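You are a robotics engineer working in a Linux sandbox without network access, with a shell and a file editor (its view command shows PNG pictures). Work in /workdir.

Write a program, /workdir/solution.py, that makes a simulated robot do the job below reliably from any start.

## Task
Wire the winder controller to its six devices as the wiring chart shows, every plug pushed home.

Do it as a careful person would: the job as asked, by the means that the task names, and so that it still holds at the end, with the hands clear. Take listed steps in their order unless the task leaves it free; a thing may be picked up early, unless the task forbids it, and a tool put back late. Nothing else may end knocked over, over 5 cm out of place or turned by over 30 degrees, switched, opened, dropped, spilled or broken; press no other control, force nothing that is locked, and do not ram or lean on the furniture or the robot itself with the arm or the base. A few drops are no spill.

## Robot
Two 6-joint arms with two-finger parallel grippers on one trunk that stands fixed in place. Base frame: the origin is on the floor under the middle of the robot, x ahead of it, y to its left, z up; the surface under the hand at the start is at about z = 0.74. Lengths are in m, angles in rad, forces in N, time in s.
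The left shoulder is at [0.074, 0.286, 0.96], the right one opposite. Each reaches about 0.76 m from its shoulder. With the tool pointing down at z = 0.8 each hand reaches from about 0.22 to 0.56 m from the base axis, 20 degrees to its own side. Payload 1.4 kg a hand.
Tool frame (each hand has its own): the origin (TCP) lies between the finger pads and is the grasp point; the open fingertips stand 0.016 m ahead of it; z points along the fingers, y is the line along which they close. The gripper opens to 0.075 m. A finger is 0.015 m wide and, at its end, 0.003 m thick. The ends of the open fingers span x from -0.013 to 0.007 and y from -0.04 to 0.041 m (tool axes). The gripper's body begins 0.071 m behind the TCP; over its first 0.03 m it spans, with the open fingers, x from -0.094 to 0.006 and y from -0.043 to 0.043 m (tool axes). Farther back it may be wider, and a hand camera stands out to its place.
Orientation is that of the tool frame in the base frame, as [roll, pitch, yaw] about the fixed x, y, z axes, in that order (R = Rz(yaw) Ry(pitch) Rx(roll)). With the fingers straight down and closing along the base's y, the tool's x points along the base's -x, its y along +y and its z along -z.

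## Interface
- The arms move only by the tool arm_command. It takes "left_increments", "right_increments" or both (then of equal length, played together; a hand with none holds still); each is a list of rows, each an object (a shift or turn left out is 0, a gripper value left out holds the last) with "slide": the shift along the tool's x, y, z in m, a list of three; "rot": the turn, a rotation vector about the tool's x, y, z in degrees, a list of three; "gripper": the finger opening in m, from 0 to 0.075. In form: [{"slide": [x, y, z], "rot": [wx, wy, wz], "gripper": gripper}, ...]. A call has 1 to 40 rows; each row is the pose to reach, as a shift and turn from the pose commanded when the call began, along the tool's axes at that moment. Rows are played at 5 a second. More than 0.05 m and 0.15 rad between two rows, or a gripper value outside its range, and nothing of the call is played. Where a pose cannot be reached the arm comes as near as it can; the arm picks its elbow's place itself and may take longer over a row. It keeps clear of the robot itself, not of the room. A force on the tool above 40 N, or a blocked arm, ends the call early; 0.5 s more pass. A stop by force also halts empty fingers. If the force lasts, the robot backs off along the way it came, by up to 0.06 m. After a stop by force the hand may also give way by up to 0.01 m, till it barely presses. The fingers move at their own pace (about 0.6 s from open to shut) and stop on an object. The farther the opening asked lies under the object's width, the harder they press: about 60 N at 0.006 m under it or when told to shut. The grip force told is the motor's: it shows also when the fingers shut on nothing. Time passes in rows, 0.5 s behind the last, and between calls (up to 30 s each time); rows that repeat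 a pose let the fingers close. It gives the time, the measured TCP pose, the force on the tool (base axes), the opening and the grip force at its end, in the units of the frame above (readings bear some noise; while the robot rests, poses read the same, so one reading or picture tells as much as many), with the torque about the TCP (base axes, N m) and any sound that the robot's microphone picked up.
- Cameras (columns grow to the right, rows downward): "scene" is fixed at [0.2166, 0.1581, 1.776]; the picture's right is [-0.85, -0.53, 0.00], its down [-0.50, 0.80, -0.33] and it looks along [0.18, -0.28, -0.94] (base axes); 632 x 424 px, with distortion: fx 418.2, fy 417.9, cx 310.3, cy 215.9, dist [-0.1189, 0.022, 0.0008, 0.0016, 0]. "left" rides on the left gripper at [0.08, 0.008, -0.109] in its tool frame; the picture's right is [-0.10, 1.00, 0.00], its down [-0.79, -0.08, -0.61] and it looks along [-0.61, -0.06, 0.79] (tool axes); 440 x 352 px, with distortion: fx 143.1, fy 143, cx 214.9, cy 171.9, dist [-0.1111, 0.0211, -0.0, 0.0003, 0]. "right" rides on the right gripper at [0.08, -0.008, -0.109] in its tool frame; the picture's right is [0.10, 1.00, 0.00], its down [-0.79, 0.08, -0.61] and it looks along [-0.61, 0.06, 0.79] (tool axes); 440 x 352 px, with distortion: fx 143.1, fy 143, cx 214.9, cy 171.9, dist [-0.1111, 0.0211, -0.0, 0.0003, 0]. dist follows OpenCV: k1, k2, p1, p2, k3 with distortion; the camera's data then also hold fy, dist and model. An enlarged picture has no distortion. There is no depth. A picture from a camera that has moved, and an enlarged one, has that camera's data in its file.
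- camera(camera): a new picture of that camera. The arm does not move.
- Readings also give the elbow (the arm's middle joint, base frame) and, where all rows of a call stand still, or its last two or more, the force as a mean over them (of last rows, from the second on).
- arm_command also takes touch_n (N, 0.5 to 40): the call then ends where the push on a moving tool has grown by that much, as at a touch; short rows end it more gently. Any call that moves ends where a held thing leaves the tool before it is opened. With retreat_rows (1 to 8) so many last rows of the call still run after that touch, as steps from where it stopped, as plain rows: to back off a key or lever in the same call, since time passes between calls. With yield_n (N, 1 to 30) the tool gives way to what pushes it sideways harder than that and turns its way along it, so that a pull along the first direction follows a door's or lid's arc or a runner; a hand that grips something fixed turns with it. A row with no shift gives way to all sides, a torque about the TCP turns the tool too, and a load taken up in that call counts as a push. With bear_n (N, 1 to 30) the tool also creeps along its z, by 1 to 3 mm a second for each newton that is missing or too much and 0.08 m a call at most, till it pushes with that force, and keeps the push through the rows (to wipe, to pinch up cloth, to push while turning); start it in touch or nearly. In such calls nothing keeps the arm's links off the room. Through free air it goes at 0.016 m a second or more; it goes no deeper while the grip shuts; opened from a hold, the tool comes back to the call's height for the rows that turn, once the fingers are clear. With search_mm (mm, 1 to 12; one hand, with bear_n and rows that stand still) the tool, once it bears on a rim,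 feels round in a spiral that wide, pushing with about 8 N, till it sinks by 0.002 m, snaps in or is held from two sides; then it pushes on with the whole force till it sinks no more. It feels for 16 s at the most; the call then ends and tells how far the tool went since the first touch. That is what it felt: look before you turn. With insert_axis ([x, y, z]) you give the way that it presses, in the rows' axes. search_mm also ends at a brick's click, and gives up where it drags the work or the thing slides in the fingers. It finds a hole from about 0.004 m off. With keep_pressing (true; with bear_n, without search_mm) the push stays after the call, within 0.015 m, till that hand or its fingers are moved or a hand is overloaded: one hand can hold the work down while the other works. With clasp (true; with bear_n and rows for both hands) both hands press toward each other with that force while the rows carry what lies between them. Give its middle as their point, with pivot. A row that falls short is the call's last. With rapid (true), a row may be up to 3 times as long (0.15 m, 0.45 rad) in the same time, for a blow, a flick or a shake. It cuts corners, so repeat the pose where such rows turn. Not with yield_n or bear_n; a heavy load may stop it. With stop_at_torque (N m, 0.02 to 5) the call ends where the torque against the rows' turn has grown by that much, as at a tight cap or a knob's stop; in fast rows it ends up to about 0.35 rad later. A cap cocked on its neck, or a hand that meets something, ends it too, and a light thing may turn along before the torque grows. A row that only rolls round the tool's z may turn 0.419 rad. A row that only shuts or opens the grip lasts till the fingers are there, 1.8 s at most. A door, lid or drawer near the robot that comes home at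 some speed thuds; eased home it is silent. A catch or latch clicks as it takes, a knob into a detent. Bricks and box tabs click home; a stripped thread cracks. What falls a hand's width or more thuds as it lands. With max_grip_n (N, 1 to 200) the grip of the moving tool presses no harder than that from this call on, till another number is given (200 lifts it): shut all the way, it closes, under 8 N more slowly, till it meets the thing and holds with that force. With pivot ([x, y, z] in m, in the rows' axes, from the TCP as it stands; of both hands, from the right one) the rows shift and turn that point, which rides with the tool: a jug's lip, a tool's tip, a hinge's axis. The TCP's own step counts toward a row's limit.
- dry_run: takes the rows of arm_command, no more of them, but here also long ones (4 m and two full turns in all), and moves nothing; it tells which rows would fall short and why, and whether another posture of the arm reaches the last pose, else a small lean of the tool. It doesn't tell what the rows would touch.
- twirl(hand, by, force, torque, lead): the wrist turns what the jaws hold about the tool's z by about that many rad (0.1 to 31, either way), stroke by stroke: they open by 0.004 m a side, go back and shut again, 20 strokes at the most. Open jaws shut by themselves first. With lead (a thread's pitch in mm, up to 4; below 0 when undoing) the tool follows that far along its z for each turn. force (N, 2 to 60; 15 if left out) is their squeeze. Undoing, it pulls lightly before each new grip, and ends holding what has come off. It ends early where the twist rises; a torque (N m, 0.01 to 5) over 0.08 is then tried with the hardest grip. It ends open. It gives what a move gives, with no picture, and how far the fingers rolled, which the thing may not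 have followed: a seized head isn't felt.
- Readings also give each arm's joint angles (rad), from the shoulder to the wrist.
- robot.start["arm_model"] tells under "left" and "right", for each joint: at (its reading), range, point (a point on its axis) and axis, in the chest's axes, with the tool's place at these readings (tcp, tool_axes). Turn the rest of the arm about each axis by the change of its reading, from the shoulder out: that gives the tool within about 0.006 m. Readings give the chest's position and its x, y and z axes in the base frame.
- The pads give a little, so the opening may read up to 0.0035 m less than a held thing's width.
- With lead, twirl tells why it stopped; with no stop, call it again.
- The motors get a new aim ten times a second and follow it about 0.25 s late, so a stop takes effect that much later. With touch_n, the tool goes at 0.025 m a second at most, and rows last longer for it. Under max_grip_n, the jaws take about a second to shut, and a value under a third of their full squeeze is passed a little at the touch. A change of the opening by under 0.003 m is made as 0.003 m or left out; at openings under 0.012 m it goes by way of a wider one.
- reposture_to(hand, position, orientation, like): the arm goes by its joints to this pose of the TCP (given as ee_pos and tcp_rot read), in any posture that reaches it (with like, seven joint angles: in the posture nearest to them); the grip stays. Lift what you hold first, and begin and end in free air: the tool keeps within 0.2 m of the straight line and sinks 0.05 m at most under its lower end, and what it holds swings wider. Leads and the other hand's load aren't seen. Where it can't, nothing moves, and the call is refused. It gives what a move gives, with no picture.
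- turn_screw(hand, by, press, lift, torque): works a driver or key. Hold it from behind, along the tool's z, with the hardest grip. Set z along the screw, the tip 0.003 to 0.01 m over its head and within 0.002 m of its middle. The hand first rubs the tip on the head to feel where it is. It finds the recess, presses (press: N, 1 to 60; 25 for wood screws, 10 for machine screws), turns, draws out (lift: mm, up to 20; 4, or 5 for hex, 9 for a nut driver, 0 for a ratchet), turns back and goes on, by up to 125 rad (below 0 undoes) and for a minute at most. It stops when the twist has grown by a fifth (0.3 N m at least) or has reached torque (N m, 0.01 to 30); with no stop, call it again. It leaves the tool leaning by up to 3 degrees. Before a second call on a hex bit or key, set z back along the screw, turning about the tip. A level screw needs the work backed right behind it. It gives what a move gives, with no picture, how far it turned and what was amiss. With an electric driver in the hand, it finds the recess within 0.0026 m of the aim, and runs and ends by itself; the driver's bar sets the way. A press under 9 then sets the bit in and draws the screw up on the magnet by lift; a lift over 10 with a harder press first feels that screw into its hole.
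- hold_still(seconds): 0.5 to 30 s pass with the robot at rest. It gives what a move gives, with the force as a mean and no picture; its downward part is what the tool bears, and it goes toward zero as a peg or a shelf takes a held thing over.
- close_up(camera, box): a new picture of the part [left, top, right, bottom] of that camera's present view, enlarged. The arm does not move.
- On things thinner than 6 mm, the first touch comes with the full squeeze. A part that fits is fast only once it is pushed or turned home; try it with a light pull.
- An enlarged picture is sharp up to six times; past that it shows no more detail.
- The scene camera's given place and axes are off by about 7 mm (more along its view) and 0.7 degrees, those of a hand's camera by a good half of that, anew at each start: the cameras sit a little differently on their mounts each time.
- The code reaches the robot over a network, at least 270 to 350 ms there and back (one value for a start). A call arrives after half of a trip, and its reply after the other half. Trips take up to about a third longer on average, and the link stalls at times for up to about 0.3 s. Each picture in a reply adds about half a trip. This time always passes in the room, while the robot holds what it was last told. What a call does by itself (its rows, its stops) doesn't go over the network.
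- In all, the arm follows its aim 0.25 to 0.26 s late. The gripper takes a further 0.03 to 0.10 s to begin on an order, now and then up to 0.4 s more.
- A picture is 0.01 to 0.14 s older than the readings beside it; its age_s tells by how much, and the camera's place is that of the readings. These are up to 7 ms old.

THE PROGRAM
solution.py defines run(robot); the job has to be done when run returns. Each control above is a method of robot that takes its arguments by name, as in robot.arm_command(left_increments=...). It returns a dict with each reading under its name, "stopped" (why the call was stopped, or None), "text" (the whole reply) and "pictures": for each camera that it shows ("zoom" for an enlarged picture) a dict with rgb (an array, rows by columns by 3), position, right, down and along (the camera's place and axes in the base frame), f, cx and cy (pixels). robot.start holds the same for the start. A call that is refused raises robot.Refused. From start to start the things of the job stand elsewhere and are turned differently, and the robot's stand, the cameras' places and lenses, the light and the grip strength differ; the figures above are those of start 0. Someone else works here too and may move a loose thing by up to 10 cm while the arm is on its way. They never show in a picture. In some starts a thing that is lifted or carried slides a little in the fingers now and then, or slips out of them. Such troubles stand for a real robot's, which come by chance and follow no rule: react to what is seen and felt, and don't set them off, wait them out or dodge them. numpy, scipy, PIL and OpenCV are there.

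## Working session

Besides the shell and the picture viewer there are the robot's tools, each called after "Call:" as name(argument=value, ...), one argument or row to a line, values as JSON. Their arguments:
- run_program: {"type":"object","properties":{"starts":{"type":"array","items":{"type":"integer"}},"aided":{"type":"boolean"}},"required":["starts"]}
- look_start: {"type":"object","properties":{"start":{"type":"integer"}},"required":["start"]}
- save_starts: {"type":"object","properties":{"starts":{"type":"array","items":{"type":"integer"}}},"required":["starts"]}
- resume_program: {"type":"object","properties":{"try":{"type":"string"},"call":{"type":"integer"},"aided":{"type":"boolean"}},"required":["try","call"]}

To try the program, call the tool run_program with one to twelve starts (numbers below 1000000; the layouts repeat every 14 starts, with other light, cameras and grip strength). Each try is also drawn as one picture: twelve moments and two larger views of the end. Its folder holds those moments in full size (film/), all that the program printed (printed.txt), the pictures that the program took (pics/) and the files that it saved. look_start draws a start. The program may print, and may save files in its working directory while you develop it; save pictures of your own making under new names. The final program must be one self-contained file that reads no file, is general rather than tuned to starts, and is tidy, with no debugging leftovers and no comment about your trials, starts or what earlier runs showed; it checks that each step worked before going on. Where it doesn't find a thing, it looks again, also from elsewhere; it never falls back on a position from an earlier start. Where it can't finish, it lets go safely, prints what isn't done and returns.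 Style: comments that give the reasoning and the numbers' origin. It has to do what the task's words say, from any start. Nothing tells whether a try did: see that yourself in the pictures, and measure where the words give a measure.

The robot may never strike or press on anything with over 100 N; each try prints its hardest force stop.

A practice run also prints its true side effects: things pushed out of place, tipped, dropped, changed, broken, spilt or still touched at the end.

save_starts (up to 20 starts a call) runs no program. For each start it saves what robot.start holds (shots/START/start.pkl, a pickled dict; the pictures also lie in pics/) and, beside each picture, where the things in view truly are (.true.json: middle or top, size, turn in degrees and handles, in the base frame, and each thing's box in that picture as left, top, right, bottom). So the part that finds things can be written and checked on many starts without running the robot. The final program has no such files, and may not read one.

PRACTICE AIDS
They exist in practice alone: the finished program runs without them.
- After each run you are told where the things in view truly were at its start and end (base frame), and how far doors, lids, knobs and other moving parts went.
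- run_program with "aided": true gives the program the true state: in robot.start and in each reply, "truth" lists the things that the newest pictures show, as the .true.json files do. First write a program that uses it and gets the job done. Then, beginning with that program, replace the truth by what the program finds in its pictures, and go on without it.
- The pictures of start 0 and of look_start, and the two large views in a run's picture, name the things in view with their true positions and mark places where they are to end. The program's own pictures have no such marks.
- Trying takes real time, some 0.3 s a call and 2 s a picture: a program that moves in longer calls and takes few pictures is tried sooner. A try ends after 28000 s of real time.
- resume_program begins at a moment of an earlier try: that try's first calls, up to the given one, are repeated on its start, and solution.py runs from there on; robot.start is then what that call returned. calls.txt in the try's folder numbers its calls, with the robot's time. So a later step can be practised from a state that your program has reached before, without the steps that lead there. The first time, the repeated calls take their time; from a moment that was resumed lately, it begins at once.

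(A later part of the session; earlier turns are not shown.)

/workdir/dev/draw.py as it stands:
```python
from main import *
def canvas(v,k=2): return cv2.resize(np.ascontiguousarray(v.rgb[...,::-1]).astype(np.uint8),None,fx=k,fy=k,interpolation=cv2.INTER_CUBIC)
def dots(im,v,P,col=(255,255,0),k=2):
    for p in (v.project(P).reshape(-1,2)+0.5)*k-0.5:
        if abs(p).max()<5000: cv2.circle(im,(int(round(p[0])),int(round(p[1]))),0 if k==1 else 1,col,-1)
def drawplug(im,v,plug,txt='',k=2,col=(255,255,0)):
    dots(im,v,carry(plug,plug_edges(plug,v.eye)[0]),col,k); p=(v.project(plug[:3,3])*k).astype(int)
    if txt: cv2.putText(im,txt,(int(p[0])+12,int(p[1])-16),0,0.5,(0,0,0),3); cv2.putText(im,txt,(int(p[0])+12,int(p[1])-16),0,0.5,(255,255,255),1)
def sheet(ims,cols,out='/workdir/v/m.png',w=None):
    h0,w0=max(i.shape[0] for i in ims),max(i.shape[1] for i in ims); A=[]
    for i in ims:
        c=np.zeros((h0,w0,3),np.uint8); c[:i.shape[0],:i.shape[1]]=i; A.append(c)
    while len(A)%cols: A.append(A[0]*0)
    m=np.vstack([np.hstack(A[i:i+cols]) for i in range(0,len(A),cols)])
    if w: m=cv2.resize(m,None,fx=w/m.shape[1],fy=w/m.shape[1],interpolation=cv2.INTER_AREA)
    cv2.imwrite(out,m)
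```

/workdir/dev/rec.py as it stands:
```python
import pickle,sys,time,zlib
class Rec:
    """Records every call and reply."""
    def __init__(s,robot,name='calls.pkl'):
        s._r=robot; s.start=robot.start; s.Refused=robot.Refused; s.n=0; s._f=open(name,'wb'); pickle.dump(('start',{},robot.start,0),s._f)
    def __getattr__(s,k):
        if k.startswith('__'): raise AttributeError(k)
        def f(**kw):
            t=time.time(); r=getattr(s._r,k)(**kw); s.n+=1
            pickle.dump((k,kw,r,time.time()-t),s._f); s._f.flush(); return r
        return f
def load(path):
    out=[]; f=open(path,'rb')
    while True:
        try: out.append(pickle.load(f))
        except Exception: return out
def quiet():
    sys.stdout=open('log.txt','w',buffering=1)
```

```bash
cd /workdir && cat dev/t47.py dev/t44.py; cat dev/full.py; cat dev/devrun.py; ls runs | tail -8
```

```text
import sys; sys.path.insert(0,'/workdir/dev')
from devrun import *
from showv import mk
ims=[]
orig=main.text_line
for run,ids in (('023_start15',(0,1,4)),('023_start18',(0,1))):
    V=rec.load(f'runs/{run}/views.pkl'); J=ck.load(f'runs/{run}/s0.ck',None)
    for i in ids:
        v=mk(V[i])[1]
        if i==0: del v.tool
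        raw=[]
        main.text_line=lambda g:(raw.append(g),orig(g))[1]
        R=list(chart_readings(v,carry(J.cell.row_frame('controller'),[0.2,0,0.12])))
        if R:
            ims.append(np.hstack([np.pad(g,2) for g in raw[18:24]])); ims.append(np.hstack([np.pad(cv2.resize(255-255*t[0]/t[0].max(),(270,27)),2) for t in R[3][1]]))
            print(run,i,[round(t[1],1) for t in R[3][1]])
cv2.imwrite('v/m.png',np.vstack(ims).astype(np.uint8))
import sys; sys.path.insert(0,'/workdir/dev')
from devrun import *
from showv import mk
L=[]
for run in ('020_start0','020_start5'):
    V=rec.load(f'runs/{run}/views.pkl'); J=ck.load(f'runs/{run}/survey.ck',None)
    views=[mk(v)[1] for v in V[:9]]
    labels={(row,k):[t for v in views if norm(v.eye-S[:3,3])<0.4 and (t:=device_label(v,S))] for row in ('left','right') for k,S in enumerate(J.cell.sockets(row))}
    print({k:[round(t[1],1) for t in v] for k,v in labels.items()}); L.append(labels)
ims=[np.hstack([t[0]/t[0].max() for t in (v*4)[:4]]) for l in L for v in l.values()]
for k in range(14):
    s=pickle.load(open(f'shots/{k}/start.pkl','rb')); v=View(s['pictures']['scene'])
    R=list(chart_readings(v,np.array([0.72,-0.05,0.9]))); print(k,len(R))
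    import io,contextlib
    b=io.StringIO()
    with contextlib.redirect_stdout(b): w=match_chart(R,L[k%2])
    print('   ',w==WIRING if w else None,b.getvalue().split('\n')[3:4])
    if R: ims.append(np.hstack([t[0]/t[0].max() for t in R[3][1][2:]]))
cv2.imwrite('v/m.png',cv2.resize(255-255*np.vstack([np.pad(i,((2,2),(0,0))) for i in ims]),None,fx=2,fy=2).astype(np.uint8))
import sys
sys.path.insert(0,'/workdir/dev')
from devrun import *
def run(robot):
    robot=rec.Rec(robot); rec.quiet()
    J=Job(robot); J.work(); ck.save(J,'end')
    print('wiring right' if J.wiring==WIRING else ('WIRING WRONG',J.wiring))
import sys
sys.path.insert(0,'/workdir/dev')
import main
from main import *
import rec,pickle,ck
np.set_printoptions(precision=4,suppress=True,linewidth=250)
_f=[None]; _n=[0]; _last=[None]
def DEBUG(v,tag,**k):
    if _f[0] is None: _f[0]=open('views.pkl','wb')
    pickle.dump((tag,v.rgb.astype(np.uint8),v.camera,getattr(v,'tool',np.eye(4)),v.f,v.centre,getattr(v,'width',0),k),_f[0]); _f[0].flush()
    if tag in ('bad grip','top','chart','inspect'): print(f'    [view {_n[0]} {tag}]')
    _n[0]+=1
def STATE(p,tag):
    arm=p.arm; P=inverse(p.socket)@arm.tool@p.held@rolled(-p.roll)
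    print(f"  {tag}: tip",np.round(carry(P,PIN_TIP*AHEAD)*1000,1),"rot",np.round(np.degrees(turn_vector(P[:3,:3])),1),"F",np.round(arm.force@p.socket[:3,:3],1),arm.heard,(arm.hitch or "")[:70])
_k=[0]
def CHECKPOINT(J):
    if _last[0]==J.robot.n: return
    _last[0]=J.robot.n; ck.save(J,f's{_k[0]}'); _k[0]+=1
main.DEBUG=DEBUG; main.STATE=STATE; main.CHECKPOINT=CHECKPOINT
CH={'yellow':(0,'left',2),'orange':(1,'left',0),'purple':(2,'left',1),'white':(3,'right',0),'blue':(4,'right',1),'red':(5,'right',2)}
WIRING={c:(('controller',k),(row,j)) for c,(k,row,j) in CH.items()}
def fresh(J):
    from collections import Counter
    for k,v in dict(cords={},wiring=WIRING,pushes={},misses=[],setbacks=Counter(),unsure=set(),crossings=np.zeros((0,3))).items():
        if not hasattr(J,k): setattr(J,k,v)
    return J
018_start0
019_start0
020_start0
020_start5
021_start0
022_start0
023_start15
023_start18
```

```bash
cd /workdir && grep "^chart" runs/023_start18/log.txt | cut -c1-200 | head -30; echo; grep "^chart" runs/023_start15/log.txt | cut -c1-200 | head -40
```

```text
chart ['white', 'yellow', 'orange', 'purple', 'blue', 'red'] [-0.13  0.32  0.02  0.2  -0.33  0.62] 0.11
chart ['yellow', 'white', 'orange', 'purple', 'blue', 'red'] [-0.21 -0.32 -0.82 -0.22  0.12 -0.43] 0.03
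chart ['yellow', 'orange', 'white', 'purple', 'blue', 'red'] [ 0.49  0.04  0.5   0.63 -0.12  0.47] 0.06
chart ['yellow', 'orange', 'purple', 'white', 'blue', 'red'] [0.43 0.02 0.7  0.8  0.   0.22] 0.13
chart ['yellow', 'orange', 'purple', 'blue', 'white', 'red'] [ 0.43  0.07  0.38  0.28 -0.08 -0.12] 0.08
chart ['yellow', 'orange', 'purple', 'blue', 'red', 'white'] [ 0.32  0.02  0.2  -0.09  0.62 -0.74] 0.02
chart ['white', 'yellow', 'orange', 'purple', 'blue', 'red'] [-0.13  0.63  0.02  0.41 -0.32  0.62] 0.11
chart ['yellow', 'white', 'orange', 'purple', 'blue', 'red'] [-0.21 -0.32 -0.82 -0.22  0.12 -0.43] 0.03
chart ['yellow', 'orange', 'white', 'purple', 'blue', 'red'] [ 0.76  0.04  0.66  0.65 -0.12  0.47] 0.06
chart ['yellow', 'orange', 'purple', 'white', 'blue', 'red'] [0.78 0.02 0.89 0.89 0.   0.22] 0.13
chart ['yellow', 'orange', 'purple', 'blue', 'white', 'red'] [ 0.43  0.07  0.6   0.35 -0.05 -0.12] 0.08
chart ['yellow', 'orange', 'purple', 'blue', 'red', 'white'] [ 0.63  0.02  0.41 -0.09  0.62 -0.74] 0.01
chart ['white', 'yellow', 'orange', 'purple', 'blue', 'red'] [ 0.19  0.68 -0.15  0.74 -0.33  0.16] 0.12
chart ['yellow', 'white', 'orange', 'purple', 'blue', 'red'] [0.17 0.09 0.04 0.07 0.15 0.04] 0.26
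chart ['yellow', 'orange', 'white', 'purple', 'blue', 'red'] [ 0.09 -0.02  0.16  0.37  0.15  0.3 ] 0.34
chart ['yellow', 'orange', 'purple', 'white', 'blue', 'red'] [0.83 0.02 0.91 0.91 0.01 0.23] 0.16
chart ['yellow', 'orange', 'purple', 'blue', 'white', 'red'] [0.39 0.06 0.58 0.45 0.14 0.1 ] 0.14
chart ['yellow', 'orange', 'purple', 'blue', 'red', 'white'] [ 0.68 -0.15  0.74 -0.33  0.16  0.14] 0.12
chart ['white', 'yellow', 'orange', 'purple', 'blue', 'red'] [-0.13  0.63  0.02  0.41 -0.32  0.62] 0.11
chart ['yellow', 'white', 'orange', 'purple', 'blue', 'red'] [-0.21 -0.32 -0.82 -0.22  0.12 -0.43] 0.03
chart ['yellow', 'orange', 'white', 'purple', 'blue', 'red'] [ 0.76  0.04  0.66  0.65 -0.12  0.47] 0.06
chart ['yellow', 'orange', 'purple', 'white', 'blue', 'red'] [0.78 0.02 0.89 0.89 0.   0.22] 0.13
chart ['yellow', 'orange', 'purple', 'blue', 'white', 'red'] [ 0.43  0.07  0.6   0.35 -0.05 -0.12] 0.08
chart ['yellow', 'orange', 'purple', 'blue', 'red', 'white'] [ 0.63  0.02  0.41 -0.09  0.62 -0.74] 0.01
chart ['white', 'yellow', 'orange', 'purple', 'blue', 'red'] [ 0.19  0.68 -0.15  0.74 -0.33  0.16] 0.12
chart ['yellow', 'white', 'orange', 'purple', 'blue', 'red'] [0.17 0.09 0.04 0.07 0.15 0.04] 0.26
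chart ['yellow', 'orange', 'white', 'purple', 'blue', 'red'] [ 0.09 -0.02  0.16  0.37  0.15  0.3 ] 0.34
chart ['yellow', 'orange', 'purple', 'white', 'blue', 'red'] [0.83 0.02 0.91 0.91 0.01 0.23] 0.16
chart ['yellow', 'orange', 'purple', 'blue', 'white', 'red'] [0.39 0.06 0.58 0.45 0.14 0.1 ] 0.14
chart ['yellow', 'orange', 'purple', 'blue', 'red', 'white'] [ 0.68 -0.15  0.74 -0.33  0.16  0.14] 0.12

chart ['white', 'yellow', 'orange', 'purple', 'blue', 'red'] [ 0.06 -0.11 -0.49 -0.36 -0.    0.04] 0.01
chart ['yellow', 'white', 'orange', 'purple', 'blue', 'red'] [-0.2   0.14 -0.52 -0.68  0.09 -0.05] 0.01
chart ['yellow', 'orange', 'white', 'purple', 'blue', 'red'] [ 0.11 -0.32  0.11  0.27  0.14 -0.06] 0.06
chart ['yellow', 'orange', 'purple', 'white', 'blue', 'red'] [ 0.25 -0.15 -0.04  0.62  0.27  0.14] 0.09
chart ['yellow', 'orange', 'purple', 'blue', 'white', 'red'] [ 0.28  0.14  0.02  0.04 -0.   -0.38] 0.09
chart ['yellow', 'orange', 'purple', 'blue', 'red', 'white'] [ 0.14 -0.49 -0.36 -0.   -0.07  0.08] 0.02
chart ['white', 'yellow', 'orange', 'purple', 'blue', 'red'] [ 0.06 -0.11 -0.49 -0.36 -0.    0.04] 0.01
chart ['yellow', 'white', 'orange', 'purple', 'blue', 'red'] [ 0.18  0.14 -0.52 -1.09  0.09 -0.01] 0.01
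chart ['yellow', 'orange', 'white', 'purple', 'blue', 'red'] [ 0.11 -0.32  0.11  0.39  0.14 -0.06] 0.06
chart ['yellow', 'orange', 'purple', 'white', 'blue', 'red'] [ 0.25 -0.15 -0.04  0.8   0.3   0.14] 0.11
chart ['yellow', 'orange', 'purple', 'blue', 'white', 'red'] [ 0.28  0.14  0.17  0.18 -0.   -0.38] 0.09
chart ['yellow', 'orange', 'purple', 'blue', 'red', 'white'] [ 0.14 -0.49 -0.36 -0.   -0.07  0.08] 0.02
chart ['white', 'yellow', 'orange', 'purple', 'blue', 'red'] [-0.2  -0.11  0.16 -0.12  0.15 -0.26] 0.11
chart ['yellow', 'white', 'orange', 'purple', 'blue', 'red'] [ 0.05  0.06  0.37 -0.07 -0.36 -0.22] 0.0
chart ['yellow', 'orange', 'white', 'purple', 'blue', 'red'] [ 0.05  0.21  0.02 -1.29 -0.25 -0.15] 0.09
chart ['yellow', 'orange', 'purple', 'white', 'blue', 'red'] [0.1  0.29 0.04 0.73 0.06 0.03] 0.06
chart ['yellow', 'orange', 'purple', 'blue', 'white', 'red'] [-0.04 -0.08  0.19  0.22  0.11 -0.23] 0.05
chart ['yellow', 'orange', 'purple', 'blue', 'red', 'white'] [-0.02 -0.16 -0.12  0.15 -0.26  0.18] 0.08
chart ['white', 'yellow', 'orange', 'purple', 'blue', 'red'] [ 0.06 -0.11 -0.49 -0.36 -0.    0.04] 0.01
chart ['yellow', 'white', 'orange', 'purple', 'blue', 'red'] [ 0.18  0.14 -0.52 -1.09  0.09 -0.01] 0.01
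chart ['yellow', 'orange', 'white', 'purple', 'blue', 'red'] [ 0.11 -0.32  0.11  0.39  0.14 -0.06] 0.06
chart ['yellow', 'orange', 'purple', 'white', 'blue', 'red'] [ 0.25 -0.15 -0.04  0.8   0.3   0.14] 0.11
chart ['yellow', 'orange', 'purple', 'blue', 'white', 'red'] [ 0.28  0.14  0.17  0.18 -0.   -0.38] 0.09
chart ['yellow', 'orange', 'purple', 'blue', 'red', 'white'] [ 0.14 -0.49 -0.36 -0.   -0.07  0.08] 0.02
chart ['white', 'yellow', 'orange', 'purple', 'blue', 'red'] [-0.2  -0.11  0.16 -0.12  0.15 -0.26] 0.11
chart ['yellow', 'white', 'orange', 'purple', 'blue', 'red'] [ 0.05  0.06  0.37 -0.07 -0.36 -0.22] 0.0
chart ['yellow', 'orange', 'white', 'purple', 'blue', 'red'] [ 0.05  0.21  0.02 -1.29 -0.25 -0.15] 0.09
chart ['yellow', 'orange', 'purple', 'white', 'blue', 'red'] [0.1  0.29 0.04 0.73 0.06 0.03] 0.06
chart ['yellow', 'orange', 'purple', 'blue', 'white', 'red'] [-0.04 -0.08  0.19  0.22  0.11 -0.23] 0.05
chart ['yellow', 'orange', 'purple', 'blue', 'red', 'white'] [-0.02 -0.16 -0.12  0.15 -0.26  0.18] 0.08
chart ['white', 'yellow', 'orange', 'purple', 'blue', 'red'] [ 0.06 -0.11 -0.49 -0.36 -0.    0.04] 0.01
chart ['yellow', 'white', 'orange', 'purple', 'blue', 'red'] [ 0.18  0.14 -0.52 -1.09  0.09 -0.01] 0.01
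chart ['yellow', 'orange', 'white', 'purple', 'blue', 'red'] [ 0.11 -0.32  0.11  0.39  0.14 -0.06] 0.06
chart ['yellow', 'orange', 'purple', 'white', 'blue', 'red'] [ 0.25 -0.15 -0.04  0.8   0.3   0.14] 0.11
chart ['yellow', 'orange', 'purple', 'blue', 'white', 'red'] [ 0.28  0.14  0.17  0.18 -0.   -0.38] 0.09
chart ['yellow', 'orange', 'purple', 'blue', 'red', 'white'] [ 0.14 -0.49 -0.36 -0.   -0.07  0.08] 0.02
chart ['white', 'yellow', 'orange', 'purple', 'blue', 'red'] [-0.2  -0.11  0.16 -0.12  0.15 -0.26] 0.11
chart ['yellow', 'white', 'orange', 'purple', 'blue', 'red'] [ 0.05  0.06  0.37 -0.07 -0.36 -0.22] 0.0
chart ['yellow', 'orange', 'white', 'purple', 'blue', 'red'] [ 0.05  0.21  0.02 -1.29 -0.25 -0.15] 0.09
chart ['yellow', 'orange', 'purple', 'white', 'blue', 'red'] [0.1  0.29 0.04 0.73 0.06 0.03] 0.06
```

```bash
cd /workdir && cat dev/rec.py dev/ck.py dev/showv.py; ls -la runs/023_start18 | head -40; ls runs/023_start18/pics | head -20
```

```text
import pickle,sys,time,zlib
class Rec:
    """Records every call and reply."""
    def __init__(s,robot,name='calls.pkl'):
        s._r=robot; s.start=robot.start; s.Refused=robot.Refused; s.n=0; s._f=open(name,'wb'); pickle.dump(('start',{},robot.start,0),s._f)
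    def __getattr__(s,k):
        if k.startswith('__'): raise AttributeError(k)
        def f(**kw):
            t=time.time(); r=getattr(s._r,k)(**kw); s.n+=1
            pickle.dump((k,kw,r,time.time()-t),s._f); s._f.flush(); return r
        return f
def load(path):
    out=[]; f=open(path,'rb')
    while True:
        try: out.append(pickle.load(f))
        except Exception: return out
def quiet():
    sys.stdout=open('log.txt','w',buffering=1)
import pickle,os,numpy as np
def save(job,name):
    r=job.robot; job.robot=None
    for a in job.arms: a.robot=None
    views=job.cell.views; job.cell.views=[]
    pickle.dump(job,open(name+'.ck','wb')); job.cell.views=views
    job.robot=r
    for a in job.arms: a.robot=r
    print('checkpoint',name,'after call',getattr(r,'n',None))
def load(path,robot):
    job=pickle.load(open(path,'rb')); job.robot=robot
    for a in job.arms: a.robot=robot
    return job
import sys,pickle; sys.path.insert(0,'/workdir/dev')
from draw import *
BGR=dict(red=(80,80,255),orange=(0,160,255),yellow=(0,255,255),blue=(255,180,80),purple=(255,80,255),white=(255,255,255))
def mk(rec):
    tag,rgb,cam,tool,f,c,w,k=rec
    v=View.__new__(View); v.rgb=rgb.astype(np.float32); v.camera,v.tool,v.f,v.centre,v.width,v.dist=cam,tool,f,c,w,np.zeros(5); return tag,v,k
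def show(recs,cols=3,w=1600,out='/workdir/v/m.png'):
    ims=[]
    for r in recs:
        tag,v,k=mk(r); im=canvas(v)
        if 'plug' in k: drawplug(im,v,k['plug'])
        if 'socket' in k:
            for r_ in (0.0056,0.0094,0.0132,0.0177): dots(im,v,carry(k['socket'],surface(0,r_,CIRCLE)),(255,0,255))
        for c,P in k.get('cords',{}).items():
            if len(P):
                G=P.copy(); G[:,2]=BENCH_Z; dots(im,v,G[P[:,2]>RAISED_Z],BGR[c]); dots(im,v,P,(0,0,0))
        for c,L in k.get('lying',{}).items():
            for p in L: drawplug(im,v,p,c[0])
        for p in k.get('crossings',[]): cv2.circle(im,tuple(int(x) for x in v.project(p)*2),25,(0,0,255),2)
        cv2.putText(im,tag,(5,25),0,0.9,(255,255,0),2); ims.append(im)
    sheet(ims,cols,out,w)
if __name__=='__main__':
    import rec; V=rec.load(sys.argv[1]); a=sys.argv[2:]; V=[(f'{i} '+v[0],*v[1:]) for i,v in enumerate(V)]
    sel=a[1] if len(a)>1 else ':'
    V=V[slice(*[int(x) if x else None for x in sel.split(':')])] if ':' in sel else [V[int(x)] for x in sel.split(',')] if sel[0].isdigit() else [v for v in V if sel in v[0]]
    if len(a)>2: V=V[slice(*[int(x) if x else None for x in a[2].split(':')])]
    show(V,int(a[0]) if a else 3,w=int(a[3]) if len(a)>3 else 1600)
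total 174560
drwxr-xr-x  4 agent agent     4096 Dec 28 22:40 .
drwxr-xr-x 33 agent agent     4096 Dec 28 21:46 ..
-rw-r--r--  1 agent agent 56625377 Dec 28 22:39 calls.pkl
-rw-r--r--  1 agent agent     6834 Jan  1  1970 calls.txt
-rw-r--r--  1 agent agent  3834432 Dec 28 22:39 end.ck
drwxr-xr-x  2 agent agent     4096 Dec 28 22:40 film
-rw-r--r--  1 agent agent  1644225 Jan  1  1970 film.png
-rw-r--r--  1 agent agent    28703 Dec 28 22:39 log.txt
drwxr-xr-x  2 agent agent    12288 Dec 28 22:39 pics
-rw-r--r--  1 agent agent        0 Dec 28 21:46 printed.txt
-rw-r--r--  1 agent agent  3734891 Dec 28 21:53 s0.ck
-rw-r--r--  1 agent agent  3835493 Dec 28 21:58 s1.ck
-rw-r--r--  1 agent agent  3834522 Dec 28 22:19 s10.ck
-rw-r--r--  1 agent agent  3835923 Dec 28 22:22 s11.ck
-rw-r--r--  1 agent agent  3836542 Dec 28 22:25 s12.ck
-rw-r--r--  1 agent agent  3840001 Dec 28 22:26 s13.ck
-rw-r--r--  1 agent agent  3836474 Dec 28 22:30 s14.ck
-rw-r--r--  1 agent agent  3835916 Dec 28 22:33 s15.ck
-rw-r--r--  1 agent agent  3835518 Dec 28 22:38 s16.ck
-rw-r--r--  1 agent agent  3834480 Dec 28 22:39 s17.ck
-rw-r--r--  1 agent agent  3834464 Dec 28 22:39 s18.ck
-rw-r--r--  1 agent agent  3834448 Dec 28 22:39 s19.ck
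-rw-r--r--  1 agent agent  3835637 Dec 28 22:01 s2.ck
-rw-r--r--  1 agent agent  3834428 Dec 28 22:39 s20.ck
-rw-r--r--  1 agent agent  3835660 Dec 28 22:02 s3.ck
-rw-r--r--  1 agent agent  3834629 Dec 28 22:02 s4.ck
-rw-r--r--  1 agent agent  3835488 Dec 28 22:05 s5.ck
-rw-r--r--  1 agent agent  3835351 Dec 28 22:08 s6.ck
-rw-r--r--  1 agent agent  3833680 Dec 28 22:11 s7.ck
-rw-r--r--  1 agent agent  3834706 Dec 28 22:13 s8.ck
-rw-r--r--  1 agent agent  3830405 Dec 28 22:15 s9.ck
-rw-r--r--  1 agent agent      242 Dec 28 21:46 solution.py
-rw-r--r--  1 agent agent 36064212 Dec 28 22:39 views.pkl
000_left.json
000_left.png
000_right.json
000_right.png
000_scene.json
000_scene.png
003_zoom.json
003_zoom.png
005_zoom.json
005_zoom.png
007_zoom.json
007_zoom.png
008_zoom.json
008_zoom.png
011_zoom.json
011_zoom.png
012_zoom.json
012_zoom.png
014_zoom.json
014_zoom.png
```

```bash
cd /workdir && cat src/30_rings.py src/35_cell.py
```

```text
# ---- Sockets -----------------------------------------------------------------------------
CIRCLE = np.linspace(0, 2 * math.pi, 48, endpoint=False)


def ellipse_points(ellipse, scale):
    """Points round an OpenCV ellipse; scale may be an array, which adds a first axis."""
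    middle, (a, b), angle = ellipse
    spokes = np.column_stack([a / 2 * np.cos(CIRCLE), b / 2 * np.sin(CIRCLE)]) @ turn(UP, rad(angle))[:2, :2].T
    return middle + np.multiply.outer(scale, spokes)


def ellipse_misfit(ellipse, points):
    middle, (a, b), angle = ellipse
    local = (points - middle) @ turn(UP, rad(angle))[:2, :2]
    return np.abs(np.hypot(local[:, 0] * 2 / a, local[:, 1] * 2 / b) - 1)


def ring_kind(grey, ellipse):
    """+1 for a controller's ring, -1 for a device's, else 0.

    The controller's is dark from 0.70 of its radius outward, on a light panel and round a dark hole.
    A device's is light from 0.52 of its radius outward, on a darker face and round a dark middle.
    """
    hole, middle, inner, band, outer, rim, round_about = sample(
        grey, ellipse_points(ellipse, np.array([0.3, 0.43, 0.58, 0.76, 0.85, 1.09, 1.17])))
    if (np.mean(round_about > 1.4 * outer + 5) > 0.9 and np.mean(inner > 1.2 * outer + 5) > 0.85
            and np.median(hole) < 0.8 * np.median(inner)):
        return 1
    if (np.mean(band > 1.1 * rim + 5) > 0.8 and np.mean(band > 1.2 * middle + 5) > 0.9
            and np.median(inner) > 0.75 * np.median(band) and np.median(band) > 60):
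        return -1
    return 0


def circle_pose(rays):
    """Middle and the two possible normals of the unit circle on whose cone the rays lie."""
    mean = unit(rays.mean(0))
    across = unit(np.cross(mean, ACROSS))
    axes = np.array([across, np.cross(mean, across), mean])
    local = rays @ axes.T
    size = local[:, 0].std()
    x, y = local[:, 0] / local[:, 2] / size, local[:, 1] / local[:, 2] / size
    a, b, c, d, e, f = np.linalg.svd(np.column_stack([x * x, x * y, y * y, x, y, np.ones_like(x)]))[2][-1]
    cone = np.array([[a, b / 2, d / 2 * size], [b / 2, c, e / 2 * size], [d / 2 * size, e / 2 * size, f * size ** 2]])
    (low, mid, high), vectors = np.linalg.eigh(cone * np.sign(a))
    if not low < 0 < mid:
        return []
    along, wide = vectors[:, 0] * np.sign(vectors[2, 0]), vectors[:, 2]
    g, h = math.sqrt((high - mid) / (high - low)), math.sqrt((mid - low) / (high - low))
    return [((s * g * low * wide + h * high * along) @ axes / math.sqrt(-high * low), (s * g * wide + h * along) @ axes)
            for s in (1, -1)]


def find_rings(view):
    """Whole socket rings in a picture: (row, middle, inward normal), the last two in the camera's axes."""
    # The blue channel parts the white rings from the yellow device too.
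    grey = cv2.GaussianBlur(view.rgb @ np.float32([0.2, 0.2, 0.6]), (0, 0), 0.7)
    found = []
    for threshold in range(25, 215, 12):
        for contour in cv2.findContours((grey > threshold).astype(np.uint8), cv2.RETR_LIST, cv2.CHAIN_APPROX_NONE)[0]:
            if 28 < len(contour) < 1000:
                ellipse = cv2.fitEllipse(contour)
                short, long = sorted(ellipse[1])
                if short > max(9, 0.35 * long) and \
                        ellipse_misfit(ellipse, contour[:, 0]).max() * short / 2 < 1 + 0.02 * short:
                    found.append((ring_kind(grey, ellipse), ellipse))
    rings, taken = [], []
    # The light inside of a controller's ring looks like a device's ring, so the controller's come first.
    for kind, ellipse in sorted((item for item in found if item[0]), key=lambda item: -item[0]):
        if any(math.dist(ellipse[0], other) < min(ellipse[1]) / 2 for other in taken):
            continue
        taken.append(ellipse[0])
        for _ in range(2):
            spokes = ellipse_points(ellipse, np.linspace(0.84, 1.16, 33))
            slope = kind * np.gradient(sample(grey, spokes), axis=0)
            weight = np.maximum(slope - 0.5 * slope.max(0), 0)[..., None] + 1e-9
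            edge = (spokes * weight).sum(0) / weight.sum(0)
            keep = np.ones(len(edge), bool)
            for _ in range(3):
                ellipse = cv2.fitEllipse(edge[keep].astype(np.float32))
                misfit = ellipse_misfit(ellipse, edge)
                keep = misfit < max(3 * np.median(misfit), 0.005)
        poses = circle_pose(view.rays(edge[keep]))
        if not poses or not view.inside(edge, 2).all():
            continue
        # Sockets are level, which settles the normal; where it points tells the row.
        middle, normal = min(poses, key=lambda item: abs(view.camera[2, :3] @ item[1]))
        inward = view.camera[:3, :3] @ normal
        row = "controller" if inward[0] > 0.8 else "left" if inward[1] > 0.8 else "right" if inward[1] < -0.8 else None
        if row and (kind > 0) == (row == "controller") and abs(inward[2]) < 0.25:
            middle = middle * RING_RADIUS[row]
            if abs(carry(view.camera, middle)[2] - SOCKET_Z) < 0.045:
                rings.append((row, middle, normal))
    return rings


def find_apexes(views):
    """Lines of sight to the two fingertips, from pictures of them before different backgrounds."""
    view = views[0]
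    light = np.max([cv2.GaussianBlur(other.rgb.max(2), (0, 0), 0.8) for other in views], 0)
    apexes = carry(view.tool, finger_apexes(view.width))
    millimetre = 0.001 / view.pixel_size(apexes[0])
    # The fingers are the dark things that come in from the picture's lower edge.
    finger, background = np.percentile(light, [5, 60])
    dark = cv2.morphologyEx((light < finger + 0.25 * (background - finger)).astype(np.uint8), cv2.MORPH_OPEN,
                            np.ones((3, 3)))
    labels = cv2.connectedComponents(dark)[1]
    rows, columns = np.nonzero(np.isin(labels, labels[-1]) & (dark > 0))
    pixels = []
    for column, row in view.project(apexes):
        near = np.hypot(columns - column, rows - row) < 15 * millimetre
        if not near.any():
            return None
        end = near & (rows < rows[near].min() + 1.5 * millimetre)
        pixels.append([columns[end].mean(), rows[near].min() - 0.5])
    return view.rays(pixels)


class Cell:
    """The twelve sockets, fitted together with both arms' errors to all rings seen.

    A row of sockets is a straight level line, given by its middle's x and y and its inward heading, and by
    how much blur changes its rings' size.
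    """

    def __init__(self, arms):
        self.arms = arms
        self.rows, self.views, self.apexes = {}, [], {}

    def row_frame(self, row):
        x, y, heading, _ = self.rows[row]
        return pose(turn(UP, heading), [x, y, SOCKET_Z])

    def sockets(self, row):
        """Socket frames (x inward) from left to right, as one faces them."""
        places = ((ROW_COUNT[row] - 1) / 2 - np.arange(ROW_COUNT[row])) * ROW_PITCH[row]
        return self.row_frame(row) @ pose(np.eye(3), np.outer(places, ACROSS))

    def add(self, view):
        """Takes in the rings of a view; tells the rows that it shows whole."""
        view.rings, whole = find_rings(view), []
        for row, count in ROW_COUNT.items():
            rings = [ring for ring in view.rings if ring[0] == row]
            if len(rings) == count:
                whole.append(row)
                middle, normal = np.mean([ring[1:] for ring in rings], 0)
                self.rows.setdefault(row, [*carry(view.camera, middle)[:2], heading_of(view.camera[:3, :3] @ normal), 0])
        self.views.append(view)
        return whole

    def sightings(self, arm, partial):
        """(view, row, socket, middle, normal) for each ring whose socket is certain."""
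        found = []
        for view in (view for view in self.views if view.arm is arm):
            for row in self.rows:
                sockets = self.sockets(row)
                rings = sorted((ring for ring in view.rings if ring[0] == row),
                               key=lambda ring: -carry(view.camera, ring[1]) @ sockets[0, :3, 1])
                for k, (_, middle, normal) in enumerate(rings):
                    distances = norm(sockets[:, :3, 3] - carry(view.camera, middle))
                    if len(rings) == len(sockets):
                        found.append((view, row, k, middle, normal))
                    elif partial and distances.min() < 0.02:
                        found.append((view, row, distances.argmin(), middle, normal))
        return found

    def misfits(self, numbers, seen):
        """Takes the numbers on. The unit is a usual misfit: 0.5 mm across the line of sight, 2 mm along it, 2 degrees."""
        *errors, rows = np.split(numbers, len(USUAL_ERROR) * np.arange(1, len(self.arms) + 1))
        self.rows = dict(zip(self.rows, rows.reshape(-1, 4)))
        for arm, error in zip(self.arms, errors):
            arm.take_error(error)
        frames = {row: self.sockets(row) for row in self.rows}
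        parts = [(error - USUAL_ERROR) / ERROR_SPREAD for error in errors]
        parts.append(np.array([row[3] for row in self.rows.values()]) / 0.01)
        for arm, (*state, rows, sockets, middles, normals) in seen.items():
            cameras = arm.corrected(*state) @ arm.mount_error
            local = inverse(cameras) @ [frames[row][k] for row, k in zip(rows, sockets)]
            miss, sight = local[:, :3, 3] - middles * [[1 + self.rows[row][3]] for row in rows], unit(middles)
            parts += [(miss - 0.75 * sight * dot(sight, miss)[:, None]) / 0.0005, np.cross(local[:, :3, 0], normals) / rad(2)]
        for arm, (apexes, rays) in self.apexes.items():
            parts.append((unit(carry(inverse(arm.camera_in_tool), apexes)) - rays) / 0.001)
        return np.concatenate([part.ravel() for part in parts])

    def fit(self):
        """Whole rows first, as they need no calibration to be told apart; then all rings. Gives the rms misfit."""
        for partial in (False, True):
            seen = {arm: [np.array(column) for column in zip(*((*view.state, *rest) for view, *rest in found))]
                    for arm in self.arms if (found := self.sightings(arm, partial))}
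            numbers = fit_numbers(lambda numbers: self.misfits(numbers, seen),
                                  np.concatenate([*(arm.error for arm in self.arms), *self.rows.values()]), 5)
            misfits = self.misfits(numbers, seen)
            for view in self.views:
                view.arm.place(view)
        return float(np.sqrt(np.mean(misfits ** 2)))
```

```bash
cd /workdir && cat src/40_plugs.py src/45_cords.py
```

```text
# ---- Plugs in pictures -------------------------------------------------------------------
# Hue and half its range, in degrees; the bench is green, at about 140.
HUES = {"red": (358, 13), "orange": (23, 11), "yellow": (49, 14), "blue": (213, 20), "purple": (272, 33)}
COLOURS = [*HUES, "white"]
# The plug's radius along its axis, the cord included, for telling what it hides.
PROFILE = np.array([(-0.05, CORD_RADIUS + 0.001), (TAIL, CONE_RADII[0]), (BARREL_REAR - 1e-5, CONE_RADII[1]),
                    (BARREL_REAR, BARREL_RADIUS), (BARREL_FRONT, BARREL_RADIUS), (BARREL_FRONT + 1e-5, NUT_RADIUS),
                    (NUT_FRONT, NUT_RADIUS), (NUT_FRONT + 1e-5, PIN_RADIUS), (PIN_TIP, PIN_RADIUS)])


def colour_masks(rgb):
    """Which pixels have each lead's colour, and which the grey of metal or the bench's green."""
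    hue, saturation, value = cv2.split(cv2.cvtColor(cv2.GaussianBlur(rgb, (0, 0), 0.8) / 255, cv2.COLOR_RGB2HSV))
    masks = {name: (np.abs((hue - middle + 180) % 360 - 180) < half) & (saturation > 0.3) & (value > 0.15)
             for name, (middle, half) in HUES.items()}
    masks["bench"] = (np.abs(hue - 140) < 30) & (saturation > 0.3)
    bench = np.median(value[masks["bench"]]) if masks["bench"].any() else 0.5
    masks["grey"] = (saturation < 0.3) & (value > 0.5 * bench)
    masks["white"] = (saturation < 0.22) & (value > 1.2 * bench)
    return masks


def hull_mask(view, solids, margin=0):
    """The pixels covered by convex solids, each given by its corners."""
    mask = np.zeros(view.rgb.shape[:2], np.uint8)
    for corners in solids:
        if (carry(inverse(view.camera), corners)[:, 2] > 0.02).all():
            cv2.fillConvexPoly(mask, cv2.convexHull(np.round(view.project(corners)).astype(np.int32)), 1)
    return cv2.dilate(mask, np.ones((2 * margin + 1,) * 2)) > 0


def finger_mask(view, margin=2):
    sections = carry(view.tool, finger_sections(view.width))
    return hull_mask(view, np.concatenate([sections[:, 1:], sections[:, :-1]], 2).reshape(-1, 8, 3), margin)


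def pick_pixels(view, mask, pixels, outside=False):
    rows, columns = (np.clip(np.round(pixels[..., k]).astype(int), 0, mask.shape[1 - k] - 1) for k in (1, 0))
    return np.where(view.inside(pixels), mask[rows, columns], outside)


def facing(plug, eye):
    """The plug's frame, rolled so that its z points toward the eye."""
    axis = plug[..., :3, 0]
    across = unit(np.cross(eye - plug[..., :3, 3], axis))
    return pose(np.stack([axis, across, np.cross(axis, across)], -1), plug[..., :3, 3])


def surface(along, radius, angles):
    """Points round the axis in a facing frame; angle 0 faces the eye."""
    along, radius, angles = np.broadcast_arrays(np.reshape(along, (-1, 1)), np.reshape(radius, (-1, 1)), angles)
    return np.stack([along, radius * np.sin(angles), radius * np.cos(angles)], -1).reshape(-1, 3)


PROBES = {"barrel": surface([-0.015, -0.01, -0.005, 0, 0.005], BARREL_RADIUS, np.radians([-50, 0, 50])),
          "cone": surface([-0.031, -0.026, -0.022], [CORD_RADIUS, 0.004, 0.005], [0.0]),
          "nut": surface([0.0105, 0.014], NUT_RADIUS, np.radians([-45, 0, 45])),
          "pin": surface([0.02, 0.025], PIN_RADIUS, [0.0]),
          "beside": surface([-0.027, -0.014, -0.005, 0.004], [0.0095, 0.011, 0.011, 0.011], np.radians([-90, 90]))}


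def plug_likeness(view, colour, plugs):
    """0 to 1 for each of the poses: a coloured barrel and cone, a grey nut and pin, and nothing like it beside."""
    frames, masks = facing(plugs, view.eye)[..., None, :, :], masks_of(view)
    pixels = {part: view.project(carry(frames, points)) for part, points in PROBES.items()}
    light = {part: sample(view.rgb[..., 1], pixels[part]) for part in pixels}
    score = 1.0
    for part, where in pixels.items():
        coloured = pick_pixels(view, masks[colour], where)
        if colour == "white" and part != "barrel":     # the nut is a duller white
            coloured &= light[part] > 0.83 * np.median(light["barrel"], -1, keepdims=True)
        good = {"barrel": coloured, "cone": coloured, "beside": ~coloured}.get(
            part, pick_pixels(view, masks["grey"], where) & ~coloured)
        shown = ~pick_pixels(view, masks["fingers"], where, outside=True)
        # A hidden probe counts as half a hit.
        share = np.where(shown, good, 0.5).mean(-1)
        score = score * {"barrel": share ** 2, "cone": 0.5 + share / 2, "pin": 0.7 + 0.3 * share}.get(part, share)
    return score


def masks_of(view):
    if not hasattr(view, "masks"):
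        view.masks = dict(colour_masks(view.rgb), fingers=finger_mask(view) if hasattr(view, "tool") else None)
    return view.masks


def find_plugs(view, colour, hidden):
    """Plugs of a colour that lie on the bench, as (likeness, frame); hidden masks the pixels of other things."""
    mask = cv2.morphologyEx((masks_of(view)[colour] & ~hidden).astype(np.uint8), cv2.MORPH_CLOSE, np.ones((3, 3)))
    depth = cv2.distanceTransform(mask, cv2.DIST_L2, 5)
    rows, columns = np.nonzero((depth > 2.5) & (depth == cv2.dilate(depth, np.ones((5, 5)))))
    places = view.on_level(np.column_stack([columns, rows]), LYING_Z)
    radii = depth[rows, columns] * view.pixel_size(places)
    found, tried = [], []
    for k in np.argsort(-radii):
        # A barrel is 8 mm in radius, a cord 2; farther off than 0.55 m a plug is too small to judge.
        if (0.005 < radii[k] < 0.013 and norm(places[k] - view.eye) < 0.55
                and all(norm(places[k] - other) > 0.007 for other in tried)):
            tried.append(places[k])
            axes = level(np.radians(np.arange(0, 360, 7.5)))[:, None]
            plugs = frame(places[k] + axes * np.linspace(-0.006, 0.016, 12)[:, None], axes).reshape(-1, 4, 4)
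            scores = plug_likeness(view, colour, plugs)
            best = plugs[scores > 0.97 * scores.max()] if scores.max() > 0.3 else []
            if len(best):
                found.append((scores.max(), frame(best[:, :3, 3].mean(0), unit(best[:, :3, 0].mean(0)))))
    plugs = []
    for score, plug in sorted(found, key=lambda item: -item[0]):
        if all(norm(plug[:3, 3] - other[:3, 3]) > 0.016 for _, other in plugs):
            plugs.append((score, plug))
    return plugs


def alike(plug, other):
    """Whether two sightings are of a plug that hasn't moved, within what a view from above can tell."""
    distance, angle = gap(plug, other)
    return distance < 0.015 and angle < rad(20)


def plug_edges(plug, eye):
    """Points on the edges of a plug that the eye can see, and points just beyond them along those edges."""
    seen_from = facing(plug, eye)
    eye = carry(inverse(seen_from), eye)
    points, ahead = [], []
    for first, last, count in ((1, 2, 5), (3, 4, 12), (5, 6, 3), (7, 8, 4)):       # outlines of the four parts
        along, radius = np.linspace(PROFILE[first], PROFILE[last], count + 2).T
        slope = (radius[-1] - radius[0]) / (along[-1] - along[0])
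        angle = math.acos(np.clip((radius[0] + slope * (eye[0] - along[0])) / eye[2], -1, 1))
        points.append(surface(along[1:-1], radius[1:-1], [-angle, angle]))
        ahead.append(surface(along[2:], radius[2:], [-angle, angle]))
    for along, radius in ((BARREL_REAR, BARREL_RADIUS), (BARREL_FRONT, BARREL_RADIUS if eye[0] < 0 else NUT_RADIUS),
                          (NUT_FRONT, NUT_RADIUS), (PIN_TIP - 0.0007, PIN_RADIUS - 0.0002)):
        points.append(surface(along, radius, CIRCLE))
        ahead.append(surface(along, radius, CIRCLE + 0.02))
    points, ahead = np.concatenate(points), np.concatenate(ahead)
    sight = points + unit(eye - points) * np.arange(0.001, 0.04, 0.001)[:, None, None]
    seen = (norm(sight[..., 1:]) > np.interp(sight[..., 0], *PROFILE.T, right=0) - 0.0001).all(0)
    local = inverse(plug) @ seen_from
    return carry(local, points[seen]), carry(local, ahead[seen])


def fit_plug(view, plug, expected, spread):
    """Fits a plug's frame to the edges in a view; also gives the share of its edges that were found.

    It is drawn toward the expected frame, by the spread of the shift (x, y, z) and the turn (y, z) in that frame.
    """
    image = cv2.GaussianBlur(view.rgb, (0, 0), 0.7)
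    millimetre = 0.001 / view.pixel_size(plug[:3, 3])

    def moved(numbers):
        return expected @ pose(turn(np.r_[0, numbers[3:]]), numbers[:3])

    start = inverse(expected) @ plug
    numbers, share = np.r_[start[:3, 3], -math.asin(start[2, 0]), heading_of(start[:3, 0])], 0.0
    for reach in (2.5, 2.0, 1.5, 1.0, 0.8, 0.8):   # mm to each side of where an edge should be
        points, ahead = plug_edges(moved(numbers), view.eye)
        pixels = view.project(carry(moved(numbers), points))
        normals = unit(view.project(carry(moved(numbers), ahead)) - pixels) @ [[0, 1], [-1, 0]]
        shown = ~pick_pixels(view, masks_of(view)["fingers"], pixels, outside=True)
        if shown.sum() < 25:
            return plug, 0.0
        points, pixels, normals = points[shown], pixels[shown], normals[shown]
        steps = np.linspace(-1, 1, 41)[:, None] * max(reach * millimetre, 2.0)
        strength = norm(np.gradient(sample(image, pixels + steps[..., None] * normals), steps[:, 0], axis=0))
        # The strongest change of colour across the edge counts, a near one more than a far one.
        peak = (strength * (1 - 0.5 * (steps / steps[-1]) ** 2)).argmax(0)
        height = np.take_along_axis(strength, peak[None], 0)[0]
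        weight = (np.abs(steps - steps[peak, 0]) < 2) * np.maximum(strength - 0.7 * height, 0) + 1e-9
        offsets = (steps * weight).sum(0) / weight.sum(0) / millimetre
        trust = np.clip(height / 8, 0, 1) * (peak % 40 > 0)
        slopes = np.column_stack([dot(view.project(carry(moved(numbers + 1e-5 * change), points)) - pixels, normals)
                                  for change in np.eye(5)]) / 1e-5 / millimetre
        step = np.zeros(5)
        for _ in range(6):
            # Neighbouring points err together, so each counts as less sure (0.6 mm) than it is.
            weight = trust / (1 + ((offsets - slopes @ step) / (0.35 * reach)) ** 2) / 0.6 ** 2
            step = np.linalg.solve((slopes.T * weight) @ slopes + np.diag(spread ** -2.0),
                                   (slopes.T * weight) @ offsets - numbers / spread ** 2)
        numbers = numbers + step
        share = np.mean((np.abs(offsets - slopes @ step) < max(0.45, 0.7 / millimetre)) & (trust > 0.4))
    return moved(numbers), float(share)


def fit_lying(view, plug):
    # It may rest on a cord or a base plate, and the arm's calibration is good to about 2 mm.
    lying = frame(np.r_[plug[:2, 3], LYING_Z], level(heading_of(plug[:3, 0])))
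    return fit_plug(view, plug, lying, np.array([0.02, 0.02, 0.002, 0.04, 0.5]))


def plug_solids(plug, margin=0.0005):
    """Corners of convex solids that cover a plug: pin, nut and barrel, cone and the start of the cord."""
    parts = ((NUT_FRONT, PIN_TIP, PIN_RADIUS), (BARREL_REAR, NUT_FRONT, NUT_RADIUS), (-0.04, BARREL_REAR, CONE_RADII[1]))
    return [carry(plug, surface([rear, front], radius + margin, CIRCLE[::3])) for rear, front, radius in parts]


def fit_socket(view, row, socket, *plugs):
    """A socket's frame shifted within its face onto the ring as seen past the plugs, and the correlation (up to 1)."""
    hidden = masks_of(view)["fingers"] | hull_mask(view, [part for plug in plugs for part in plug_solids(plug)], 1)
    step, half, play = 0.0002, 100, 30             # a patch 40 mm across that may be shifted by 6 mm
    z, y = np.mgrid[-half - play:half + play + 1, -half - play:half + play + 1] * step
    radius = np.hypot(y, z)
    # The light parts: round the hole and outside the controller's dark ring, or the device's white ring.
    light = ((radius > 0.0056) & (radius < 0.0096) | (radius > RING_RADIUS[row]) if row == "controller"
             else (radius > 0.0094) & (radius < RING_RADIUS[row]))
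    pattern = cv2.GaussianBlur(light.astype(np.float32), (0, 0), 2)
    y, z, radius = (grid[play:-play, play:-play] for grid in (y, z, radius))
    pixels = view.project(carry(socket, np.stack([0 * y, y, z], -1)))
    shown = (~pick_pixels(view, hidden, pixels, outside=True) & (radius < half * step)).astype(np.float32)
    if shown.mean() < 0.05:
        return socket, 0.0
    patch = np.log(sample(view.rgb @ np.float32([0.2, 0.2, 0.6]), pixels) + 25).astype(np.float32)
    scores = np.nan_to_num(cv2.matchTemplate(pattern, patch, cv2.TM_CCOEFF_NORMED, mask=shown), posinf=0)
    best = np.unravel_index(scores.argmax(), scores.shape)
    return socket @ pose(np.eye(3), [0, (play - best[1]) * step, (play - best[0]) * step]), float(scores.max())


def standing_out(view, row, socket, colour):
    """How far a plug of that colour stands out of a socket; None if the view shows none there."""
    for _ in range(2):
        socket = fit_socket(view, row, socket, seat(socket), seat(socket) @ back_by(0.008))[0]
    plugs = seat(socket) @ back_by(np.arange(-0.003, 0.0131, 0.001))
    likeness = plug_likeness(view, colour, plugs)
    if likeness.max() < 0.25:
        return None
    # The hole keeps the plug on the socket's axis, so only its depth is free.
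    plug = fit_plug(view, plugs[likeness > 0.97 * likeness.max()].mean(0), seat(socket), np.array([0.01, 0.0004, 0.0004, 0.02, 0.02]))[0]
    return -carry(inverse(seat(socket)), plug[:3, 3])[0]


# ---- Cords in pictures -------------------------------------------------------------------
# A cord is stiff and arches from a seated plug: the length along it, and its height over the bench there.
ARCH = (0.0, 0.09, 0.17, 0.24), (SOCKET_Z - BENCH_Z, 0.036, 0.016, CORD_RADIUS)
RAISED_Z = BENCH_Z + 0.008                         # the fingertips can get past a cord that is lower than this


def cord_labels(view, colour, hidden):
    """The connected patches of a colour, less specks and glints."""
    mask = (masks_of(view)[colour] & ~hidden).astype(np.uint8)
    if colour in ("orange", "yellow"):             # red and orange blur into the green through these hues
        mask = cv2.morphologyEx(mask, cv2.MORPH_OPEN, np.ones((3, 3)))
    _, labels, sizes, _ = cv2.connectedComponentsWithStats(mask)
    return np.where(sizes[labels, cv2.CC_STAT_AREA] >= 20, labels, 0)


def cord_points(view, colour, hidden):
    """Points of a lead as if it lay flat on the bench, one to each 5 mm square."""
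    points = view.on_level(np.argwhere(cord_labels(view, colour, hidden))[:, ::-1], BENCH_Z + CORD_RADIUS)
    _, square, count = np.unique(np.round(points / 0.005), axis=0, return_inverse=True, return_counts=True)
    return np.column_stack([np.bincount(square.ravel(), column, len(count)) / count for column in points.T])


def lengths_along(points, start):
    """How far along a cord each of its points is from the start; hidden stretches are bridged the shortest way."""
    distances = cdist(*[np.vstack([start, points])] * 2) + 1e-6
    links = np.where(distances < 0.014, distances, minimum_spanning_tree(distances).toarray())
    return dijkstra(links, directed=False, indices=0)[1:]


def raise_arches(points, eyes, seats):
    """Moves a cord's points up their lines of sight to the height that the cord has so near its seated plugs."""
    for _ in range(3 if seats and len(points) else 0):
        height = BENCH_Z + np.interp(np.min([lengths_along(points, seat) for seat in seats], 0), *ARCH)
        points = points + (eyes - points) * ((height - points[:, 2]) / (eyes - points)[:, 2])[:, None]
    return points


def crossed(view, colour, plug, hidden):
    """Whether another cord runs over the plug: 12 mm2 of it show on the plug, and it goes on beside it."""
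    inner, outer = (hull_mask(view, plug_solids(plug, margin)[:2]) for margin in (-0.002, 0.004))
    for other in COLOURS:
        if other != colour and masks_of(view)[other][inner].any():
            labels = cord_labels(view, other, hidden)
            on_plug = labels[inner & (labels > 0)]
            if np.isin(on_plug, labels[~outer]).sum() * view.pixel_size(plug[:3, 3]) ** 2 > 12e-6:
                return True
    return False


def straight_stretch(points, near):
    """A frame on the cord near a point, as if a plug lay there; None where the cord isn't plain and flat."""
    points = points[norm(flat(points - near)) < 0.018]
    if len(points) < 5 or points[:, 2].max() > RAISED_Z:
        return None
    _, spread, axes = np.linalg.svd(flat(points - points.mean(0)) / math.sqrt(len(points)))
    return frame(flat(points.mean(0)) + LYING_Z * UP, axes[0]) if spread[0] > 0.008 and spread[1] < 0.0022 else None


def final_loop(first, second):
    """Where a cord will lie between two seats: a curve that leaves both along their axes, at the cord's length."""
    share = np.linspace(0, 1, 81)[:, None]
    for reach in np.arange(0.05, 0.4, 0.01):
        a, b, c, d = (carry(end, -back * AHEAD) for end, back in ((first, 0), (first, reach), (second, reach), (second, 0)))
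        points = (1 - share) ** 3 * a + 3 * share * (1 - share) * ((1 - share) * b + share * c) + share ** 3 * d
        along = np.r_[0, norm(np.diff(points, axis=0)).cumsum()]
        if along[-1] > LEAD_SPAN - 0.01:
            break
    return flat(points) + np.outer(BENCH_Z + np.interp(np.minimum(along, along[-1] - along), *ARCH), UP)
```

```bash
cd /workdir && python3 dev/showv.py runs/023_start15/views.pkl 3 0:9 && cp v/m.png v/a.png && python3 dev/showv.py runs/023_start18/views.pkl 3 0:9 && cp v/m.png v/b.png; head -60 runs/023_start18/calls.txt
```

```text
1 2.5 s arm_command
2 4.8 s arm_command
3 5.2 s close_up
4 5.8 s close_up
5 7.7 s arm_command
6 8.0 s close_up
7 8.6 s close_up
8 12.9 s arm_command
9 13.2 s close_up
10 13.8 s close_up
11 15.9 s arm_command
12 16.3 s close_up
13 21.6 s arm_command
14 22.0 s close_up
15 26.9 s arm_command
16 32.5 s arm_command
17 32.9 s close_up
18 34.8 s arm_command
19 35.3 s close_up
20 38.0 s arm_command
21 38.4 s close_up
22 41.0 s arm_command
23 41.4 s close_up
24 44.9 s arm_command
25 45.3 s close_up
26 45.8 s close_up
27 48.5 s arm_command
28 48.9 s close_up
29 49.5 s close_up
30 53.7 s arm_command
31 54.1 s close_up
32 54.7 s close_up
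33 57.1 s arm_command
34 57.5 s close_up
35 62.6 s arm_command
36 63.0 s close_up
37 67.2 s arm_command
38 67.6 s close_up
39 70.8 s arm_command
40 71.2 s close_up
41 73.6 s arm_command
42 75.5 s arm_command
43 75.9 s close_up
44 78.4 s arm_command
45 82.1 s arm_command
46 82.4 s close_up
47 84.9 s arm_command
48 85.3 s close_up
49 90.1 s arm_command
50 93.7 s arm_command
51 94.1 s close_up
52 96.8 s arm_command
53 97.2 s close_up
54 100.5 s arm_command
55 100.8 s close_up
56 104.9 s arm_command
57 105.2 s close_up
58 105.8 s close_up
59 107.7 s arm_command
60 108.1 s close_up
```

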